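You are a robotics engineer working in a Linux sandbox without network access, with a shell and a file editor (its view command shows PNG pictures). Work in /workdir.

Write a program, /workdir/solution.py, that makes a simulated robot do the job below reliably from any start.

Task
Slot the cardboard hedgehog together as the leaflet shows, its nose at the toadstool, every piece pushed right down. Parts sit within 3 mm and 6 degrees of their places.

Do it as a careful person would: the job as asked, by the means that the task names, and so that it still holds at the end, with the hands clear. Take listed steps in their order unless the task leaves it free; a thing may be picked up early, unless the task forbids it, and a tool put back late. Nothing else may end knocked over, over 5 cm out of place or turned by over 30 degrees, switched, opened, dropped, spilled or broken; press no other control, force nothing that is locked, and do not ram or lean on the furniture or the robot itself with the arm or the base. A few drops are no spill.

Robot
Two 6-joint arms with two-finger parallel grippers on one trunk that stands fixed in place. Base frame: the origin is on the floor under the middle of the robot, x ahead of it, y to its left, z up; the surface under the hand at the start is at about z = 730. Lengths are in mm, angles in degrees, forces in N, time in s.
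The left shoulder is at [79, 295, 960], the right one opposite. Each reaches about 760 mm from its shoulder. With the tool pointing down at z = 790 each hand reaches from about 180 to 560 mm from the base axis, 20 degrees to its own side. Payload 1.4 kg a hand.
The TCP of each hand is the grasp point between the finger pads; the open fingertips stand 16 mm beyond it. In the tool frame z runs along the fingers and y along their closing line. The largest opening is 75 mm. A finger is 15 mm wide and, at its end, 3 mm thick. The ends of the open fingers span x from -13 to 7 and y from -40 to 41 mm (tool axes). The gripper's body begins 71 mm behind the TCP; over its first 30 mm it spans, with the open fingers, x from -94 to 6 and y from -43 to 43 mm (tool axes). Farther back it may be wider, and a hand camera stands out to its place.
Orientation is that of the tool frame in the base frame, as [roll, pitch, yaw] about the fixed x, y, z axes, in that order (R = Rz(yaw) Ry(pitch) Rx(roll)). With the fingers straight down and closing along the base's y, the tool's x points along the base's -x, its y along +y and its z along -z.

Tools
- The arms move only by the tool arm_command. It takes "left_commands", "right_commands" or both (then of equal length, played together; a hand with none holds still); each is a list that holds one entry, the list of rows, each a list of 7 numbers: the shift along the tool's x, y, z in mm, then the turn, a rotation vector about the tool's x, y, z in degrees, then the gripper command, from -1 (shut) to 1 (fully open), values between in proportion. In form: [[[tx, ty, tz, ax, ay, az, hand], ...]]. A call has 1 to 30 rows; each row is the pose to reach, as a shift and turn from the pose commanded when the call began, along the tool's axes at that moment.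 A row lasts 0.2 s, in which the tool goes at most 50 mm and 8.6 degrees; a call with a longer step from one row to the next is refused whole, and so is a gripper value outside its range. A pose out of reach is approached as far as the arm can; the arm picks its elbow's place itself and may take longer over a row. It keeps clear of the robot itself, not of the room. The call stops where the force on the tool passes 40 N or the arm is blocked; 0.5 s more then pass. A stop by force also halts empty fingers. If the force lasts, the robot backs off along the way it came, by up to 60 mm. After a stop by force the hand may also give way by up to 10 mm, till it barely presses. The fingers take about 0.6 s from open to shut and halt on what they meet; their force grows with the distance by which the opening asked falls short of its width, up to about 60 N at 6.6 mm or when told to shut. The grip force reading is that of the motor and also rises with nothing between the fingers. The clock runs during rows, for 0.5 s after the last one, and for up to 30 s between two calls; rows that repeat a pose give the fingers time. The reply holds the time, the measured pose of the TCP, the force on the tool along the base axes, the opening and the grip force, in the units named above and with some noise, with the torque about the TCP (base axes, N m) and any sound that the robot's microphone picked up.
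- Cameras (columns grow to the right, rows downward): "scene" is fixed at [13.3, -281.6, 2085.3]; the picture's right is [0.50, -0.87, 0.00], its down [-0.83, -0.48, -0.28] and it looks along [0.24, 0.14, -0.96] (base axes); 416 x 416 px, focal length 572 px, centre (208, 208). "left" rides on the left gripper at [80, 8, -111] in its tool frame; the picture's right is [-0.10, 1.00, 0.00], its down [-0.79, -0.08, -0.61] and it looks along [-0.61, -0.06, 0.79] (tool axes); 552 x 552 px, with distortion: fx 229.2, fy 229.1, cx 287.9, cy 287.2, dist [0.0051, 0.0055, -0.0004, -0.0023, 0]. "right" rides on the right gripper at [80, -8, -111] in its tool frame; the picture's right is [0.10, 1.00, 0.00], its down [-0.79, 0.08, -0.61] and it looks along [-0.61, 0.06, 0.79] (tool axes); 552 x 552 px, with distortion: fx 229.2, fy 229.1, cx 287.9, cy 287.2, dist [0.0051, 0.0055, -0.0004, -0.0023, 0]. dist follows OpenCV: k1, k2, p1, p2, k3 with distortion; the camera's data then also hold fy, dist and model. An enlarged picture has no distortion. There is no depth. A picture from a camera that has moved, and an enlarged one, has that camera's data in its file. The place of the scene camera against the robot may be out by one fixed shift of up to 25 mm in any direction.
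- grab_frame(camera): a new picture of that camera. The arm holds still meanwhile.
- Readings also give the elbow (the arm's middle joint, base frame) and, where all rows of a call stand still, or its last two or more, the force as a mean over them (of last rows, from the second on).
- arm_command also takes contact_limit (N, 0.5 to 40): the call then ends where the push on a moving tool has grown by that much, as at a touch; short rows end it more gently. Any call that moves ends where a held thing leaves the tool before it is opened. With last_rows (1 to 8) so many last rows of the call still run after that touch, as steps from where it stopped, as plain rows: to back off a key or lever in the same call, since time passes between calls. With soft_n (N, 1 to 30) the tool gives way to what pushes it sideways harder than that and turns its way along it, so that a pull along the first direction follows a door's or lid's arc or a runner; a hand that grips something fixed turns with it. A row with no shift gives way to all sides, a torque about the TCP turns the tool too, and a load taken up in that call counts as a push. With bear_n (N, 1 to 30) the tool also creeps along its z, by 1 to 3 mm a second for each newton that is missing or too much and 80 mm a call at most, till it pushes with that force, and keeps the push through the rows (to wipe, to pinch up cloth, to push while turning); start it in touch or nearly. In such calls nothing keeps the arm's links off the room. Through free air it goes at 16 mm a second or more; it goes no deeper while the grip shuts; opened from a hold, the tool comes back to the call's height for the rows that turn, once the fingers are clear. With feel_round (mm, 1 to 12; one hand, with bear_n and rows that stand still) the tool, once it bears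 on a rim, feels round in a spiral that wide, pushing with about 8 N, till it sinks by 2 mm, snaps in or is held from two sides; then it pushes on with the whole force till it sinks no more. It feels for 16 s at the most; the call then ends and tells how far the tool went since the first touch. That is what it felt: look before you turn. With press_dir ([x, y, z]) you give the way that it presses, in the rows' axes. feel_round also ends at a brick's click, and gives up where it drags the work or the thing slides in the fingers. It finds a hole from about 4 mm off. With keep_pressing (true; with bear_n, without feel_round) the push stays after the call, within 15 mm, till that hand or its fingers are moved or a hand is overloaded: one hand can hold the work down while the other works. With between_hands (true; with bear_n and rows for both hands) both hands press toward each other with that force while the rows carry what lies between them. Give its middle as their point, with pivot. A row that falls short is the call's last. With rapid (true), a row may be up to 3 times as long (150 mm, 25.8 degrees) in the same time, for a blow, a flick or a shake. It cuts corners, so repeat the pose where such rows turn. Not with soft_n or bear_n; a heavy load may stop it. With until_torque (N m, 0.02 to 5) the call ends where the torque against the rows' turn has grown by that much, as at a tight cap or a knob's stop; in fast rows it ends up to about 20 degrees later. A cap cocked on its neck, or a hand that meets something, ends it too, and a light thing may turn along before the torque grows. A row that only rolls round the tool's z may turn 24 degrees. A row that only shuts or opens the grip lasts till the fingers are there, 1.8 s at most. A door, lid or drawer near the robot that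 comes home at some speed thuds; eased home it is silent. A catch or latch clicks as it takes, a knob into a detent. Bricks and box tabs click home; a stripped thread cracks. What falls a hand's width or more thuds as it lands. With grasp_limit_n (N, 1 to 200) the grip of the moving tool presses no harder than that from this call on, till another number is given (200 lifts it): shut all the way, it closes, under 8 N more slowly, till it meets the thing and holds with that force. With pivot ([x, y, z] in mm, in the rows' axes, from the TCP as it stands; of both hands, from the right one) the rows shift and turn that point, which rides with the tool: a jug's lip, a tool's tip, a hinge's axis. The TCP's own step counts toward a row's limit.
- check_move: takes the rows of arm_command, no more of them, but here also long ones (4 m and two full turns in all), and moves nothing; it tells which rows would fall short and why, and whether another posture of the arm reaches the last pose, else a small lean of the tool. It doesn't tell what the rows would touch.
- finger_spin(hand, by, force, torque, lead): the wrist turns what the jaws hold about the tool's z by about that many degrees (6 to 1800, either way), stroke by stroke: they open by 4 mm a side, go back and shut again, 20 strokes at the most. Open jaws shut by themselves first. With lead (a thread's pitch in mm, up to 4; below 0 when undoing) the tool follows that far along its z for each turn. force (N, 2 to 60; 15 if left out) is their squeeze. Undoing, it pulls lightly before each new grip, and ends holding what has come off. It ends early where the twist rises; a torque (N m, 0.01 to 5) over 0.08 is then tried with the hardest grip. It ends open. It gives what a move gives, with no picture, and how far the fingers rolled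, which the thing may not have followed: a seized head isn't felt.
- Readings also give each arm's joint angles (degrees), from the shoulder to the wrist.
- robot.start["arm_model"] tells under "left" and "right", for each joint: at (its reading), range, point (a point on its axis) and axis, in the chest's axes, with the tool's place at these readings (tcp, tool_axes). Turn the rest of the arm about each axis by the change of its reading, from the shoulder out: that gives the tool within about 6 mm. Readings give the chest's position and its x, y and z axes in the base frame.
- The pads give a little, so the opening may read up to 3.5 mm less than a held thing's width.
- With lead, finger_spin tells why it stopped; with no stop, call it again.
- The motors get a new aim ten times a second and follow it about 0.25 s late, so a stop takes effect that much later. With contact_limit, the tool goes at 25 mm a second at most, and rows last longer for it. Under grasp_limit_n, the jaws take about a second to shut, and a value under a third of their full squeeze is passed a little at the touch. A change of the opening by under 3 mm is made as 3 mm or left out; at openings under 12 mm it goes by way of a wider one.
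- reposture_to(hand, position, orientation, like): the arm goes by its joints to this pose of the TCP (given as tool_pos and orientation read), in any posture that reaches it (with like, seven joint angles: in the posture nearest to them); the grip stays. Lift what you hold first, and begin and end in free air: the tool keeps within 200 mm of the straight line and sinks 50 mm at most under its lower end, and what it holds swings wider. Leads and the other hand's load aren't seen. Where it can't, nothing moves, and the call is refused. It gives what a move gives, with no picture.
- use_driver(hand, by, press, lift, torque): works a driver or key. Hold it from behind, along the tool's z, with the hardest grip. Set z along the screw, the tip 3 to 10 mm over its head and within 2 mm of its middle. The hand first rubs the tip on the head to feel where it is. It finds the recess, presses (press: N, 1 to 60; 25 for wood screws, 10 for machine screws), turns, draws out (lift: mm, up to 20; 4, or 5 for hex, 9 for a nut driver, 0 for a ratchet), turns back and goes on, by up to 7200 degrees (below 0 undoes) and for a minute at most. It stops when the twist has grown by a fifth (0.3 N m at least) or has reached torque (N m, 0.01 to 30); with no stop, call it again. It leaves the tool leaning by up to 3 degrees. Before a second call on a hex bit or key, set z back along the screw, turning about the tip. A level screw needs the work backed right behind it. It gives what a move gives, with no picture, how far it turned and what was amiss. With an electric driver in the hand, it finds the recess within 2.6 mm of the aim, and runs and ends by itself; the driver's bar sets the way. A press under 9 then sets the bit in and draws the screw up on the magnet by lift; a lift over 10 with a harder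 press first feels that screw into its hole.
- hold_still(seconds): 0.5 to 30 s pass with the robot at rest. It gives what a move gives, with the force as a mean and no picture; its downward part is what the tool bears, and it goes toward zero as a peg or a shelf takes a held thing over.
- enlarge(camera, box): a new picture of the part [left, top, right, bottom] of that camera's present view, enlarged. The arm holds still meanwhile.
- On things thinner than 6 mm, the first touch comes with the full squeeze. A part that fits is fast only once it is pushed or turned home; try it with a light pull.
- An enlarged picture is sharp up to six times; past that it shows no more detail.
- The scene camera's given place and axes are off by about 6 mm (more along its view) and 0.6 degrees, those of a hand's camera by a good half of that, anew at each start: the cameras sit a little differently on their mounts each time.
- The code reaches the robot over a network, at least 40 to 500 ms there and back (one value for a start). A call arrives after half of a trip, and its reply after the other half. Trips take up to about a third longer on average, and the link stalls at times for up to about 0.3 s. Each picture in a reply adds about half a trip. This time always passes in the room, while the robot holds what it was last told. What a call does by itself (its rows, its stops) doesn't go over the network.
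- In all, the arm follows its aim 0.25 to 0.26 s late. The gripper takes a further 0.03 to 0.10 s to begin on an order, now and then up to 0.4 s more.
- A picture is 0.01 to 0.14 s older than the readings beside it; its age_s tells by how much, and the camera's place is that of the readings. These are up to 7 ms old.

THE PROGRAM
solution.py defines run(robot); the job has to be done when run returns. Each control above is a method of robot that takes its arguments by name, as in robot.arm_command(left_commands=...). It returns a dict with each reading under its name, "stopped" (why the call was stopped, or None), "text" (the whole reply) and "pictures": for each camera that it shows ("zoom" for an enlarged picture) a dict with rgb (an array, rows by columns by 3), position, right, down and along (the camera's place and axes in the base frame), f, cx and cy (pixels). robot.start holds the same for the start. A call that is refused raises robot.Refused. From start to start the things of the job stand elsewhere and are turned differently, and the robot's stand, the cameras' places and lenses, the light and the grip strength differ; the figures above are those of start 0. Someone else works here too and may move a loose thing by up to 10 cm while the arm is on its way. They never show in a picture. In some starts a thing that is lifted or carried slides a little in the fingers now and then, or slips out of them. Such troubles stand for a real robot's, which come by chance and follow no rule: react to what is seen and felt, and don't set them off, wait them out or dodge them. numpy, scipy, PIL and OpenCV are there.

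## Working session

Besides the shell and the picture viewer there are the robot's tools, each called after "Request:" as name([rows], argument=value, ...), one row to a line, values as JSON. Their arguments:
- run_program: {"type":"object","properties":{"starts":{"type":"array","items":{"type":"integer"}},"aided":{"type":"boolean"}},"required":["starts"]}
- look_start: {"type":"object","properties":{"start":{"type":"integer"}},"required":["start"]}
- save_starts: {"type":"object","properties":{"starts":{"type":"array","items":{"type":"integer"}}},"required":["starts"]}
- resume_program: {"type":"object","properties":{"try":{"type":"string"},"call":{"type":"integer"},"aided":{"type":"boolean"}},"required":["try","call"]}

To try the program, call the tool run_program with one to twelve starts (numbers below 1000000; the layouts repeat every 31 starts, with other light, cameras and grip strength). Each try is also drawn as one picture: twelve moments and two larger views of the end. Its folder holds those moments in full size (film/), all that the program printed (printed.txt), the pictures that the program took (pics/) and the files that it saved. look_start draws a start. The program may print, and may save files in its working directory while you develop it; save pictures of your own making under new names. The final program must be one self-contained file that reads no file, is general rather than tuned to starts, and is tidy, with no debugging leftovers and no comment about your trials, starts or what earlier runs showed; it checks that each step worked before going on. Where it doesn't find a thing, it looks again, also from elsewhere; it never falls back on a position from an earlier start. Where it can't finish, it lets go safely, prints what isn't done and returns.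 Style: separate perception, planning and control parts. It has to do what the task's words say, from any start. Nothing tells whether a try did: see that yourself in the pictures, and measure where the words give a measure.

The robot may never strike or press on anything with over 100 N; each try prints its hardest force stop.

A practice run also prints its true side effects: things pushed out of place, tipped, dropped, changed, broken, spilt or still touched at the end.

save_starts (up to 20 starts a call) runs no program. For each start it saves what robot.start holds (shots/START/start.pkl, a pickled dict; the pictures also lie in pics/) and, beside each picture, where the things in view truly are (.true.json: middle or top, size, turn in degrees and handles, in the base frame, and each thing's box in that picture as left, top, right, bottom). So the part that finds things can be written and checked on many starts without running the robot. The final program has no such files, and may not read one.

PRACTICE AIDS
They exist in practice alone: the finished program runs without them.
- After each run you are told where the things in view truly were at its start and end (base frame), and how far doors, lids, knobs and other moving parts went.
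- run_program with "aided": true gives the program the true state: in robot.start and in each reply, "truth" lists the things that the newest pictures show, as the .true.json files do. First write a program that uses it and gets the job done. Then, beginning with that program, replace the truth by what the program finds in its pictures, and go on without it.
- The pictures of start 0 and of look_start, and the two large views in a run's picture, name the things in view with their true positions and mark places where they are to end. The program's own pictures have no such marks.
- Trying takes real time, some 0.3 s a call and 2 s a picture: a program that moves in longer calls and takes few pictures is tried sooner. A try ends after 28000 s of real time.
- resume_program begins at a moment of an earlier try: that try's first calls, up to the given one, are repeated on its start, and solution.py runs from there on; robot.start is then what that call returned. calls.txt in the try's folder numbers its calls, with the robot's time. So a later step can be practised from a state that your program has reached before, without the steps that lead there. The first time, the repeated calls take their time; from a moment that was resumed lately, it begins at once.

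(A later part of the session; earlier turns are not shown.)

```bash
cd /workdir; cat dev/c1_geom.py dev/c2_kit.py
```

```text
"""Slots the cardboard hedgehog together on its plinth, in the order of the leaflet.

The hand cameras find their own poses from the mat's grid and the plinth's edges, which also calibrates
the arms, and they find the pieces by their outlines. For each piece one arm carries while the other
watches: the piece is measured in the fingers, lined up, lowered into its slots, and checked once it is free.

Lengths are in mm, angles in degrees, forces in N. Poses are 4x4 matrices in the kit frame: its
origin lies on the mat under the middle of the plinth, y points to the nose and z up.
"""
from collections import namedtuple
from contextlib import suppress
from itertools import permutations

import cv2
import numpy as np
from scipy.ndimage import gaussian_filter1d
from scipy.optimize import linear_sum_assignment
from scipy.spatial.transform import Rotation

# ======================================================================================
# Geometry
# ======================================================================================


def turn(vector):
    """The rotation matrix of a rotation vector."""
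    return cv2.Rodrigues(np.radians(np.asarray(vector, float)))[0]


def turn_of(matrix):
    """The rotation vector of a rotation matrix, or of each in a stack."""
    return Rotation.from_matrix(matrix.reshape(-1, 3, 3)).as_rotvec(degrees=True).reshape(matrix.shape[:-1])


def pose(position=(0, 0, 0), rotation=(0, 0, 0)):
    """A pose from a position and a rotation vector or matrix."""
    rotation = np.asarray(rotation, float)
    result = np.eye(4)
    result[:3, :3] = turn(rotation) if rotation.ndim == 1 else rotation
    result[:3, 3] = position
    return result


def squared_up(matrix):
    """The rotation nearest to a matrix of rounded numbers."""
    u, _, v = np.linalg.svd(np.asarray(matrix, float))
    return u @ v


def inverse(a):
    return pose(-a[:3, :3].T @ a[:3, 3], a[:3, :3].T)


def carry(a, points):
    """Points taken from a pose's frame to the outer one; a stack of poses gives a stack of point sets."""
    shift = a[:3, 3] if a.ndim == 2 else a[..., None, :3, 3]
    return np.asarray(points, float) @ np.swapaxes(a[..., :3, :3], -1, -2) + shift


def nudged(a, step):
    """The pose shifted and turned about its own origin, along the outer frame's axes."""
    return pose(a[:3, 3] + step[:3], turn(step[3:]) @ a[:3, :3])


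def raised(a, height):
    return pose((0, 0, height)) @ a


def gap(a, b):
    """The step with which nudged() takes a to b; either may be a stack of poses."""
    rotation = b[..., :3, :3] @ np.swapaxes(a[..., :3, :3], -1, -2)
    return np.concatenate([b[..., :3, 3] - a[..., :3, 3], turn_of(rotation)], -1)


def between(a, b, share):
    return nudged(a, gap(a, b) * share)


def same_spot(a, b):
    return np.linalg.norm(a[:3, 3] - b[:3, 3]) < 20


def samples(a, b, spacing, margin):
    """Points along the line from a to b, and its direction at each."""
    a, b = np.asarray(a, float), np.asarray(b, float)
    length = np.linalg.norm(b - a)
    margin = min(margin, 0.35 * length)
    count = max(1, round((length - 2 * margin) / spacing))
    along = margin + (np.arange(count) + 0.5) / count * (length - 2 * margin)
    direction = (b - a) / length
    return a + along[:, None] * direction, np.tile(direction, (count, 1))


def joined(parts):
    return tuple(np.concatenate(column) for column in zip(*parts))


def loop_samples(corners, spacing, margin):
    return joined([samples(a, b, spacing, margin) for a, b in zip(corners, np.roll(corners, -1, 0))])


def rectangle(x, y, half_x, half_y, z):
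    return np.array([[x - half_x, y - half_y, z], [x + half_x, y - half_y, z],
                     [x + half_x, y + half_y, z], [x - half_x, y + half_y, z]], float)


class Chain:
    """The kinematics of one arm in the base frame. Joint angles and poses may come in stacks."""

    def __init__(self, start, side):
        model = start["arm_model"][side]
        self.used = [i for i, axis in enumerate(model["axis"]) if np.linalg.norm(axis) > 0.5]
        chest = pose(start["chest position"], squared_up(np.transpose(start["chest axes"])))
        self.home = np.array(model["at"])[self.used]
        self.limits = np.array(model["range"])[self.used]
        self.tool = chest @ pose(model["tcp"], squared_up(np.transpose(model["tool_axes"])))
        self.points = carry(chest, np.array(model["point"])[self.used])
        axes = np.array(model["axis"])[self.used] @ chest[:3, :3].T
        self.axes = axes / np.linalg.norm(axes, axis=1)[:, None]
        self.twists = np.zeros((6, 4, 4))
        for twist, axis, point in zip(self.twists, self.axes, self.points):
            twist[:3, :3], twist[:3, 3] = np.cross(np.eye(3), axis), np.cross(point, axis)

    def links(self, joints):
        """The tool's pose, and each joint's axis and a point on it."""
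        angles = np.radians(joints - self.home)[..., None, None]
        motions = np.eye(4) + np.sin(angles) * self.twists + (1 - np.cos(angles)) * (self.twists @ self.twists)
        for k in range(1, 6):
            motions[..., k, :, :] = motions[..., k - 1, :, :] @ motions[..., k, :, :]
        axes = (motions[..., :3, :3] @ self.axes[..., None])[..., 0]
        points = (motions[..., :3, :3] @ self.points[..., None])[..., 0] + motions[..., :3, 3]
        return motions[..., 5, :, :] @ self.tool, axes, points

    def forward(self, joints):
        """The tool's pose, and how it moves for a degree of each joint."""
        tool, axes, points = self.links(joints)
        shifts = np.radians(np.cross(axes, tool[..., None, :3, 3] - points))
        return tool, np.swapaxes(np.concatenate([shifts, axes], -1), -1, -2)

    def solve(self, goal, joints, limits):
        """The joint angles within limits that come nearest to a pose, and by how much they miss it."""
        weight = np.array([1, 1, 1, 3, 3, 3.0])
        joints = np.broadcast_to(joints, goal.shape[:-2] + (6,))
        for _ in range(25):
            tool, jacobian = self.forward(joints)
            miss = gap(tool, goal) * weight
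            if np.abs(miss).max() < 0.005:
                break
            jacobian = jacobian * weight[:, None]
            pull = (miss[..., None, :] @ jacobian)[..., 0, :]
            stuck = ((joints <= limits[:, 0]) & (pull < 0)) | ((joints >= limits[:, 1]) & (pull > 0))
            damping = np.eye(6) * (0.02 + 1e4 * stuck[..., None])
            step = np.linalg.solve(np.swapaxes(jacobian, -1, -2) @ jacobian + damping, pull[..., None])[..., 0]
            step *= 20 / np.maximum(np.abs(step).max(-1, keepdims=True), 20)
            joints = np.clip(joints + step, limits[:, 0], limits[:, 1])
        return joints, np.abs(miss).max(-1)
# ======================================================================================
# The kit: shapes of the pieces and where the leaflet puts them
# ======================================================================================

CARD = 5.0
PLINTH_TOP = 18.0
RIB_SLOTS = [80.5 - 23 * k for k in range(9)]
LEG_SLOTS = [46.0, -69.0]
NOSE_SLOT = 123.0
FLANK_SIDE = 11.0
TOADSTOOL_SLOT = (-46.0, 112.0)
FINGER_FACE = 6.5
FINGER_OUTLINE = [(1.0, 12.3), (2.3, 12.3), (7.3, -14.5), (17.9, -40)]


class Slab:
    """A flat shape: an outline in its x-z plane, counter-clockwise, with a thickness along its y."""

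    def __init__(self, outline, thickness=CARD):
        self.outline = np.array(outline, float)
        self.half = thickness / 2
        (left, bottom), (right, top) = self.outline.min(0), self.outline.max(0)
        self.low, self.high = np.array([left, -self.half, bottom]), np.array([right, self.half, top])
        self._corner = np.array([left, bottom]) - 15
        mask = np.zeros(np.ceil([2 * (top - bottom) + 60, 2 * (right - left) + 60]).astype(int), np.uint8)
        cv2.fillPoly(mask, [np.round((self.outline - self._corner) * 32).astype(np.int32)], 1, shift=4)
        outside, inside = (cv2.distanceTransform(part, cv2.DIST_L2, 5) for part in (1 - mask, mask))
        self._distance = (outside - inside) / 2

    def beside(self, points):
        """How far points lie outside the outline (negative inside), exact up to 15 mm."""
        return read_at(self._distance, (points[..., ::2] - self._corner) * 2)

    def distance(self, points):
        return np.maximum(self.beside(points), np.abs(points[..., 1]) - self.half)

    def rim_points(self, spacing):
        """Points around the outline, in the middle plane."""
        corners = np.insert(self.outline, 1, 0, axis=1)
        return np.r_[corners, loop_samples(corners, spacing, 0)[0]]

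    def face_points(self, spacing, margin):
        """A lattice of points in the middle plane, at least 'margin' inside the outline."""
        x, z = np.meshgrid(np.arange(self.low[0], self.high[0], spacing), np.arange(self.low[2], self.high[2], spacing))
        points = np.stack([x.ravel(), 0 * x.ravel(), z.ravel()], 1)
        return points[self.beside(points) < -margin]


def block(length, thickness, height):
    return Slab([(-length / 2, 0), (length / 2, 0), (length / 2, height), (-length / 2, height)], thickness)


def slot(x, mouth, end):
    """The corners of a slot with a flared mouth, for an outline that runs counter-clockwise."""
    way = np.sign(end - mouth)
    side = [(5.0, mouth), (2.8, mouth + 4.2 * way), (2.8, end)]
    return [(x - way * dx, z) for dx, z in side] + [(x + way * dx, z) for dx, z in side[::-1]]


def mirrored(half):
    return list(half) + [(-x, z) for x, z in half[::-1] if x > 0]


def arc(x, z, radius, angles):
    return [(x + radius * np.cos(a), z + radius * np.sin(a)) for a in np.radians(angles)]


def rib(radius, notch=()):
    spines = [arc(0, 4, radius - 11 * (k % 2), [10 * k])[0] for k in range(9)]
    return Slab(mirrored(slot(FLANK_SIDE, 0, 16) + [(radius - 10, 0)] + spines + list(notch or [(0, radius - 7)])))


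SHAPES = {
    "leg arch": Slab(mirrored([(10, 26), (16, 11), (20, 11), (20, 3.5), (22.2, 0), (37.8, 0), (40, 3.5), (40, 11),
                               (44, 11), (42, 33), (26, 57)] + slot(FLANK_SIDE, 57, 45))),
    "flank": Slab([(-104, 0)] + slot(LEG_SLOTS[1], 0, 12) + slot(LEG_SLOTS[0], 0, 12) + [(100, 0), (134, 16), (134, 26)]
                  + slot(NOSE_SLOT, 26, 18) + [(110, 26), (90, 46)] + [c for y in RIB_SLOTS for c in slot(y, 46, 32)]
                  + [(-111, 46), (-120, 36), (-120, 14)]),
    "brown rib": rib(74, notch=[(2.8, 69), (2.8, 57)]),
    "red rib": rib(66),
    "orange rib": rib(58),
    "yellow rib": rib(50),
    "nose": Slab(mirrored(slot(FLANK_SIDE, 0, 11) + [(20, 0), (22, 15), (17, 29), (7, 35)])),
    "ears": Slab(mirrored(slot(FLANK_SIDE, 0, 14) + [(24, 0), (28, 22)] + arc(21, 41, 10, np.linspace(-80, 188, 13)))),
    "toadstool": Slab(mirrored([(4.4, 0), (7, 3.5), (7, 11), (9, 11), (6, 33)]
                               + arc(0, 33, 19, range(0, 76, 15)) + [(0, 52)])),
    "apple": Slab(mirrored(slot(11.5, 0, 10) + [(21, 0), (21, 6)]
                           + [(28 * x, 27 + 30 * z) for x, z in arc(0, 0, 1, range(-30, 76, 15))]
                           + [(2, 56), (2, 66)])),
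}
COLOURS = {"leg arch": (119, 102, 73), "flank": (92, 84, 62), "brown rib": (66, 50, 35), "red rib": (96, 36, 29),
           "orange rib": (123, 71, 29), "yellow rib": (93, 75, 23), "nose": (40, 40, 37), "ears": (102, 65, 68),
           "toadstool": (100, 48, 41), "apple": (41, 66, 34)}

PLINTH = block(130, 270, PLINTH_TOP)
PLINTH_COLOUR = (102, 172, 82)
PLINTH_EDGES = joined([loop_samples(rectangle(0, 0, 65, 135, PLINTH_TOP), 3.5, 10),
                       loop_samples(rectangle(*TOADSTOOL_SLOT, 2.8, 7.25, PLINTH_TOP)[::-1], 2.2, 1.3)]
                      + [loop_samples(rectangle(x, y, 10.25, 2.8, PLINTH_TOP)[::-1], 2.2, 1.3)
                         for x in (-30, 30) for y in LEG_SLOTS])
MESH = 20
GRID = joined([samples((x, y, 0.2), (x + dx, y + dy, 0.2), 5.5, 2) for x in range(-260, 141, MESH)
               for y in range(-400, 401, MESH) for dx, dy in ((MESH, 0), (0, MESH))])


def unblocked(eye, points, blockers, margin):
    """Which points the eye sees past the blockers, (slab, pose) pairs grown by a margin."""
    free = np.ones(len(points), bool)
    for slab, place in blockers:
        back = inverse(place)
        origin = carry(back, eye)
        rays = carry(back, points) - origin
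        rays[np.abs(rays) < 1e-9] = 1e-9
        grown = np.array([margin, max(margin, 0.2 - slab.half), margin])
        a, b = (slab.low - grown - origin) / rays, (slab.high + grown - origin) / rays
        enter, leave = np.maximum(np.minimum(a, b).max(1), 0), np.minimum(np.maximum(a, b).min(1), 1)
        hit = np.flatnonzero((leave > enter) & free)
        if len(hit):
            shares = enter[hit, None] + (leave - enter)[hit, None] * np.linspace(0, 1, 16)
            free[hit] = slab.beside(origin + shares[..., None] * rays[hit, None]).min(1) > margin
    return free


def hand_parts(hand, opening):
    """The gripper as slabs: layers of the two wedge-shaped fingers, and the body."""
    parts = [(slab, hand @ pose((0, sign * (opening / 2 + y), 0))) for slab, y in FINGER_LAYERS for sign in (1, -1)]
    return parts + [(HAND_BODY, hand)]


def finger_layer(inner, outer, tip):
    return Slab([(7, -72), (7, tip), (tip - 22, tip), (-62, -40), (-62, -72)], outer - inner), (inner + outer) / 2


FINGER_LAYERS = [finger_layer(0, 4, 16), finger_layer(4, 7.5, 4), finger_layer(7.5, 13, -13),
                 finger_layer(13, 21, -26), finger_layer(21, 33, -40)]
HAND_BODY = Slab([(8, -135), (8, -66), (-94, -66), (-94, -135)], 104)
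HAND_CAMERA = Slab([(104, -150), (104, -94), (8, -94), (8, -150)], 64)
DECK = (block(344, 1000, 372), pose((0, 0, 500)))  # The robot's own deck, in the base frame.


def hand_points(opening):
    """Points all over the fingers, the gripper's body and the camera."""
    points = []
    for z in np.arange(16, -70, -4.0):
        outer = np.interp(-z, [-16, 9, 19, 31, 45, 70], [3, 7, 12, 18, 27, 36])
        for x in np.linspace(max(z - 22, -62), 7, 4 + int(16 - z) // 6):
            points += [(x, sign * (opening / 2 + y), z) for sign in (1, -1) for y in (0, outer)]
    for slab in (HAND_BODY, HAND_CAMERA):
        lattice = np.stack(np.meshgrid(*np.linspace(slab.low, slab.high, 8).T), -1).reshape(-1, 3)
        points += list(lattice[((lattice == slab.low) | (lattice == slab.high)).any(1)])
    return np.array(points)


HOLDER_HEIGHT = 13.0
HOLDER_LENGTHS = {"leg arch": 80, "flank": 180, "nose": 37, "ears": 43, "toadstool": 20, "apple": 40}
HOLDERS = {name: block(HOLDER_LENGTHS.get(name, 60), 18, HOLDER_HEIGHT) for name in SHAPES}

Seat = namedtuple("Seat", "name pose depth")


def seat(name, x, y, z, depth, yaw=0):
    """A piece's place in the hedgehog, and how deep it has to be pushed down to get there."""
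    return Seat(name, pose((x, y, z), (0, 0, yaw)), depth)


LEAFLET = ([[seat("leg arch", 0, y, 7, 11) for y in LEG_SLOTS],
            [seat("flank", x, 0, 40, 24, 90) for x in (FLANK_SIDE, -FLANK_SIDE)]]
           + [[seat(colour + " rib", 0, RIB_SLOTS[k], 56, 30) for k in (4 - out, 5 + out)]
              for out, colour in enumerate(("brown", "red", "orange", "yellow"))]
           + [[seat("nose", 0, NOSE_SLOT, 47, 19)], [seat("ears", 0, RIB_SLOTS[0], 58, 28)],
              [seat("toadstool", *TOADSTOOL_SLOT, 7, 11, 90)], [seat("apple", 0, -23, 103, 26, 90)]])
```

```bash
cd /workdir; cat dev/c5_arm.py dev/c7_run.py dev/t3.py dev/t4.py dev/res.sh dev/h.py; cat dev/mk.sh
```

```text
# ======================================================================================
# Control: one arm
# ======================================================================================


class Trouble(Exception):
    """A step did not work."""


class Calibration:
    """Where an arm's camera truly is in the kit frame at given motor angles. The unknowns are the
    joints' offsets, the camera's seat and the kit's place; every located picture refines them."""
    SPREAD = np.array([2.5] * 6 + [4, 4, 4, 0.5, 0.5, 0.5, 25, 25, 8, 0.2, 0.2, 4])

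    def __init__(self, chain, seat, kit):
        self.chain, self.nominal_seat, self.nominal_kit = chain, seat, kit
        self.sightings = []
        self.values, self.covariance = np.zeros(18), np.diag(self.SPREAD ** 2)
        self.offsets, self.seat, self.kit = self.unpacked(self.values)

    def unpacked(self, values):
        return values[:6], nudged(self.nominal_seat, values[6:12]), nudged(self.nominal_kit, values[12:])

    def camera(self, joints):
        return inverse(self.kit) @ self.chain.links(joints + self.offsets)[0] @ self.seat

    def joints(self, camera, near, limits):
        """The motor angles that put the camera at a pose, and by how much they miss it."""
        tool = self.kit @ camera @ inverse(self.seat)
        joints, miss = self.chain.solve(tool, near + self.offsets, limits + self.offsets[:, None])
        return joints - self.offsets, miss

    def model(self, values, postures):
        offsets, seat, kit = self.unpacked(values)
        return inverse(kit) @ self.chain.links(postures + offsets)[0] @ seat

    def learn(self, joints, camera):
        """Refits the model, and lets the camera's seat take up what is left over at this posture."""
        self.sightings = [s for s in self.sightings if np.abs(s[0] - joints).max() > 6][-19:] + [(joints, camera)]
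        postures, cameras = map(np.array, zip(*self.sightings))
        self.values, _, self.covariance = robust_fit(
            lambda values: (gap(self.model(values, postures), cameras) * [1, 1, 1, 5, 5, 5]).ravel(),
            18, 2.0, self.SPREAD, self.values, rounds=3)
        self.offsets, self.seat, self.kit = self.unpacked(self.values)
        self.seat = self.seat @ inverse(self.camera(joints)) @ camera

    def doubt(self, joints):
        """By how many mm what the camera sees at this posture may be out of place."""
        postures = np.array([self.sightings[-1][0], joints])
        back = np.linalg.inv(self.model(self.values, postures))
        spots = np.array([carry(back @ self.model(self.values + error, postures), [(0, -130, 270)])
                          for error in np.linalg.cholesky(self.covariance).T])
        return 3 + 1.5 * np.linalg.norm(spots[:, 1] - spots[:, 0])


class Arm:
    """Moves an arm's hand to poses in the kit frame, and takes its pictures."""
    STIFFNESS = np.radians([80, 80, 80, 10, 10, 10]) * 1000
    FRICTION = np.array([0.17, 0.2, 0.1, 0.1, 0.15, 0.15])
    PLAY = 0.1
    STRAIGHT_ELBOW = 22.0

    def __init__(self, robot, side, kit):
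        self.robot, self.side = robot, side
        self.chain = Chain(robot.start, side)
        self.limits = self.chain.limits + [2, -2]
        self.limits[2, 0] = self.STRAIGHT_ELBOW
        self.heading, self.bias, self.slack = np.zeros(6), np.zeros(6), 0.0
        self.note(robot.start)
        self.aim, self.width = self.joints, self.opening
        self.lens = View(robot.start["pictures"][side])
        self.mount = inverse(self.tool) @ self.lens.reported
        self.outward = 1 if side == "left" else -1
        self.parking = np.array([-5.0 * self.outward, 0, 105, 60, 90, 0])
        self.calibration = Calibration(self.chain, self.mount, kit)
        self.fingers = inverse(self.mount)
        self.gains = 1

    def note(self, reply):
        """Takes in the readings; those of the tool's pose are finer than those of the joints."""
        rotation = Rotation.from_euler("xyz", reply[self.side + "_orientation"], degrees=True).as_matrix()
        self.tool = pose(reply[self.side + "_tool_pos"], rotation)
        rough = np.array(reply[self.side + "_joint angles"])[self.chain.used]
        self.joints = self.chain.solve(self.tool, rough, self.chain.limits + [-5, 5])[0]
        self.joints[0] += self.slack
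        self.opening = reply[self.side + "_opening"]
        self.force = reply[self.side + "_wrist_force"]  #DEV

    def hand_at(self, joints):
        return self.calibration.camera(joints) @ self.fingers

    @property
    def hand(self):
        return self.hand_at(self.joints)

    def posture(self, hands, near=None):
        """The joint angles for hand poses, and how well they keep from the limits (negative: out of reach).
        A nearly straight elbow counts most, because the hand then follows the motors poorly."""
        if near is None:
            towards = (self.calibration.kit @ hands)[..., :3, 3] - self.chain.points[0]
            near = np.tile([0.0, 40, 80, 45, 90, 0], hands.shape[:-2] + (1,))
            near[..., 0] = -np.degrees(np.arctan2(towards[..., 1], towards[..., 0]))
        joints, miss = self.calibration.joints(hands @ inverse(self.fingers), near, self.limits)
        unsure = 2 * self.calibration.offsets
        above = (joints - self.limits[:, 0] + np.minimum(unsure, 0)) * (1, 1, 0.3, 1, 1, 1)
        below = self.limits[:, 1] - joints - np.maximum(unsure, 0)
        return joints, np.maximum(np.minimum(above, below).min(-1), 0) - miss

    def balls(self, joints):
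        """Spheres that cover the arm in the base frame: centres and radii."""
        tool, _, points = self.chain.links(joints)
        shoulder, elbow, wrist = (points[..., k, None, :] for k in (1, 2, 3))
        shares = np.linspace(0.2, 1, 5)[:, None]
        hand = carry(tool, [(-44, 0, -165), (-44, 0, -100), (65, 0, -120), (-18, 0, -38), (0, 0, 0)])
        centres = np.concatenate([shoulder + shares * (elbow - shoulder), elbow + shares * (wrist - elbow), hand], -2)
        return centres, np.array([45] * 10 + [50, 68, 48, 45, 20])

    def play(self, aims, widths=None):
        """Sends the motors through postures, one for each row, with the fingers at the widths."""
        widths = np.broadcast_to(np.minimum(self.width if widths is None else widths, 75), len(aims))
        for first in range(0, len(aims), 30):
            part, openings = np.array(aims[first:first + 30]), widths[first:first + 30]
            steps = inverse(self.chain.links(self.aim)[0]) @ self.chain.links(part)[0]
            rows = np.c_[steps[:, :3, 3], turn_of(steps[:, :3, :3]), openings / 37.5 - 1]
            try:
                reply = self.robot.arm_command(**{self.side + "_commands": [rows.tolist()]})
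            except self.robot.Refused as reason:
                raise Trouble(f"a move of the {self.side} arm was refused: {reason}") from reason
            self.note(reply)
            self.aim, self.width = part[-1], openings[-1]
            LOG('     J', self.side[0], len(part), self.joints.round(1), (self.aim - self.joints).round(1), np.round(self.force))
            if reply["stopped"] or np.abs(self.aim - self.joints).max() > 9:
                LOG('STOPPED', reply["stopped"], (self.aim - self.joints).round(1))
                self.aim = self.joints
                raise Trouble(f"the {self.side} arm was held up ({reply['stopped'] or 'it lags behind its aim'})")

    def follow(self, postures, width=None, bends=None, rest=1):
        """Goes through postures, each aimed a little beyond to overcome the joints' friction.
        What a move without load falls short is added to the aims that follow."""
        aims = []
        for step, posture in zip(np.diff([self.joints, *postures], axis=0), postures):
            self.heading = np.clip(self.heading + 16 * step, -1, 1)
            self.slack = np.clip(self.slack - step[0], -self.PLAY, self.PLAY)
            aims.append(posture + self.bias + self.heading * self.FRICTION)
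        aims = list(np.array(aims) + (0 if bends is None else bends))
        self.play(self.within_row_limits(aims) + aims[-1:] * rest, width)
        if bends is None:
            if np.abs(self.aim - self.bias - self.joints).max() > 1:
                self.play([self.aim] * 3)
            self.bias = np.clip(0.9 * self.bias + 0.4 * np.clip(postures[-1] - self.joints, -0.6, 0.6), -1.5, 1.5)

    def within_row_limits(self, aims):
        rows, last = [], self.aim
        for aim in aims:
            step = gap(*self.chain.links(np.array([last, aim]))[0])
            count = int(max(np.linalg.norm(step[:3]) / 42, np.linalg.norm(step[3:]) / 7.5)) + 1
            rows += [last + (aim - last) * k / count for k in range(1, count + 1)]
            last = aim
        return rows

    def trace(self, hands, forces=None, point=None, width=None, rest=1):
        """Takes the hand through poses. It pushes with the forces, through a point fixed to the hand."""
        hands = np.array(hands)
        postures, ease = self.posture(hands, self.joints)
        if ease.min() < -3:
            raise Trouble(f"the {self.side} arm can't reach far enough")
        bends = None
        if forces is not None:
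            to_base = self.calibration.kit[:3, :3].T
            forces, levers = np.array(forces, float) @ to_base, hands[:, :3, :3] @ point @ to_base
            wrenches = np.c_[np.degrees(forces), np.cross(levers, forces)]
            bends = (wrenches[:, None] @ self.chain.forward(postures)[1])[:, 0] / self.STIFFNESS
        self.follow(postures, width, bends, rest)

    def move(self, goal, pace=25.0, width=None, rest=1):
        """Moves the hand in a straight line, by 'pace' mm a row."""
        start = self.hand
        step = gap(start, goal)
        count = int(max(np.linalg.norm(step[:3]) / pace, np.linalg.norm(step[3:]) / 6)) + 1
        self.trace([between(start, goal, k / count) for k in range(1, count + 1)], width=width, rest=rest)

    def travel(self, path, width=None):
        """Runs along a planned route, slowly at both ends."""
        steps = gap(*(self.hand_at(part) for part in (path[:-1], path[1:])))
        sizes = np.maximum(np.linalg.norm(steps[:, :3], axis=1), 5 * np.linalg.norm(steps[:, 3:], axis=1))
        length = np.r_[0, np.cumsum(sizes + 1e-6)]
        shares = np.linspace(0, 1, int(length[-1] / 22) + 3)[1:]
        marks = length[-1] * (shares - 0.7 * np.sin(2 * np.pi * shares) / (2 * np.pi))
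        self.follow(np.stack([np.interp(marks, length, column) for column in path.T], 1), width)

    def grip(self, width):
        self.play([self.aim] * 5, width)

    def pinch(self):
        """Shuts the fingers in stages, so that the arm has time to centre itself on the card."""
        self.play([self.aim] * 8, [15, 11.5, 8, 4.5, 0, 0, 0, 0])

    @property
    def holds_card(self):
        return self.width == 0 and 2.5 < self.opening < 6.5

    def shift_frame(self, origin):
        """Starts the calibration afresh, in a kit frame that stands at the pose 'origin' in the present one."""
        self.calibration = Calibration(self.chain, self.mount, self.calibration.kit @ origin)

    def picture(self, focus=None):
        """A picture, enlarged on the points 'focus' if given, with the camera's pose as the calibration has it."""
        if focus is None:
            view = View(self.robot.grab_frame(camera=self.side)["pictures"][self.side])
        else:
            pixels = np.clip(self.lens.project(focus, self.calibration.camera(self.joints))[0], 0, self.lens.size)
            half = np.clip(np.ptp(pixels, axis=0).max() / 2 + 12, 46, 170)
            middle = np.clip((pixels.min(0) + pixels.max(0)) / 2, half, self.lens.size - half)
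            box = np.r_[middle - half, middle + half].tolist()
            view = View(self.robot.enlarge(camera=self.side, box=box)["pictures"]["zoom"])
        view.pose = self.calibration.camera(self.joints)
        view.tint(self.gains)
        return view



def run(robot):
    builder = Builder(robot)
    try:
        builder.get_ready()
        for seats in LEAFLET:
            for k in range(len(seats)):
                builder.fill(seats[k:])
    except Trouble as trouble:
        print(f"Stopped, because {trouble}.")
    try:
        builder.withdraw()
    except Trouble as trouble:
        print(f"The hands are not parked, because {trouble}.")
    missing = builder.scene.missing()
    print("Not fitted: " + ", ".join(missing) if missing else "The hedgehog is complete.")

_run=run
_fill=Builder.fill
def _f(self,seats):
    checkpoint(str(sum(p.seated for p in self.scene.pieces)),self.arms[0].robot,self)
    return _fill(self,seats)
Builder.fill=_f
def run(robot):
  try:
    if RESUME:
        robot,b=restore(robot,RESUME)
        todo=[seats[k:] for seats in LEAFLET for k in range(len(seats))]
        for seats in todo[sum(p.seated for p in b.scene.pieces):LAST]: b.fill(seats)
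        b.withdraw()
    else: _run(Tap(robot))
  finally:
    dump(); sys.stdout.flush()
RESUME=None
LAST=99
_f2=Builder.fill
def _g(self,seats):
    if sum(p.seated for p in self.scene.pieces)>=STOP_AT: raise Trouble('test over')
    return _f2(self,seats)
Builder.fill=_g
STOP_AT=4
#!/bin/bash
# usage: res.sh run ck last
cd /workdir; dev/mk.sh dev/h.py dev/t3.py; echo "RESUME='/workdir/runs/$1/ck_$2.pkl'; LAST=$3" >> solution.py; grep "CK $2 " runs/$1/log.txt
import pickle, glob, os, time, sys
np.set_printoptions(suppress=True,linewidth=170)
class Tap:
    def __init__(s,robot,n=0): s.r=robot; s.n=n; s.start=robot.start; s.Refused=robot.Refused
    def __getattr__(s,name):
        if name.startswith('__') or name=='r': raise AttributeError(name)
        f=getattr(s.r,name)
        def g(**k):
            s.n+=1
            return f(**k)
        return g
    def __getstate__(s): return dict(n=s.n)
def checkpoint(name,tap,state):
    import copyreg
    for c in list(globals().values()):
        if isinstance(c,type) and c.__module__==Tap.__module__: pass
    class P(pickle.Pickler):
        def persistent_id(self,o):
            if isinstance(o,type) and globals().get(o.__name__) is o: return ('cls',o.__name__)
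            if isinstance(o,Slab):
                for k,v in SHAPES.items():
                    if v is o: return ('shape',k)
    P(open(f'ck_{name}.pkl','wb')).dump((tap,state)); LOG('CK',name,'call',tap.n)
def restore(robot,path):
    class U(pickle.Unpickler):
        def persistent_load(self,p): return globals()[p[1]] if p[0]=='cls' else SHAPES[p[1]]
    tap,state=U(open(path,'rb')).load(); tap.r=robot; tap.start=robot.start; tap.Refused=robot.Refused
    return tap,state
OUT={}
def keep(name,v,extra=None):
    OUT[name]=dict(rgb=v.rgb.astype(np.uint8),pose=v.pose,focal=v.focal,centre=v.centre,dist=v.distortion,extra=extra)
def plain(o):
    if isinstance(o,Slab): return ('slab',o.outline,o.half*2)
    if isinstance(o,dict): return {k:plain(v) for k,v in o.items()}
    if isinstance(o,(list,tuple)): return [plain(v) for v in o]
    return o
def dump(): pickle.dump(plain(OUT),open('out.pkl','wb'))
View0={}
def watch(o,point,size):
    px=View0[o.side].project(np.array(point))[0]; h=size*229/np.linalg.norm(point-View0[o.side].pose[:3,3])/2
    return o.zoom([px[0]-h,px[1]-h,px[0]+h,px[1]+h])
KP=np.radians([80,80,80,10,10,10])*1000
def give(a,q,hand,point,force):
    tool,J=a.chain.forward(q)
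    M=np.cross(np.asarray(point)-hand[:3,3],force)
    return (np.degrees(J[:3].T@np.asarray(force,float))+J[3:].T@M)/KP
_LF=[]
def LOG(*a):
    if not _LF: _LF.append(open('log.txt','w'))
    print(*[str(x).replace('np.int64','').replace('np.float64','') for x in a],file=_LF[0],flush=True)
#!/bin/bash
cd /workdir; cat dev/c[0-9]_*.py "$@" > solution.py; python3 -m py_compile solution.py
```

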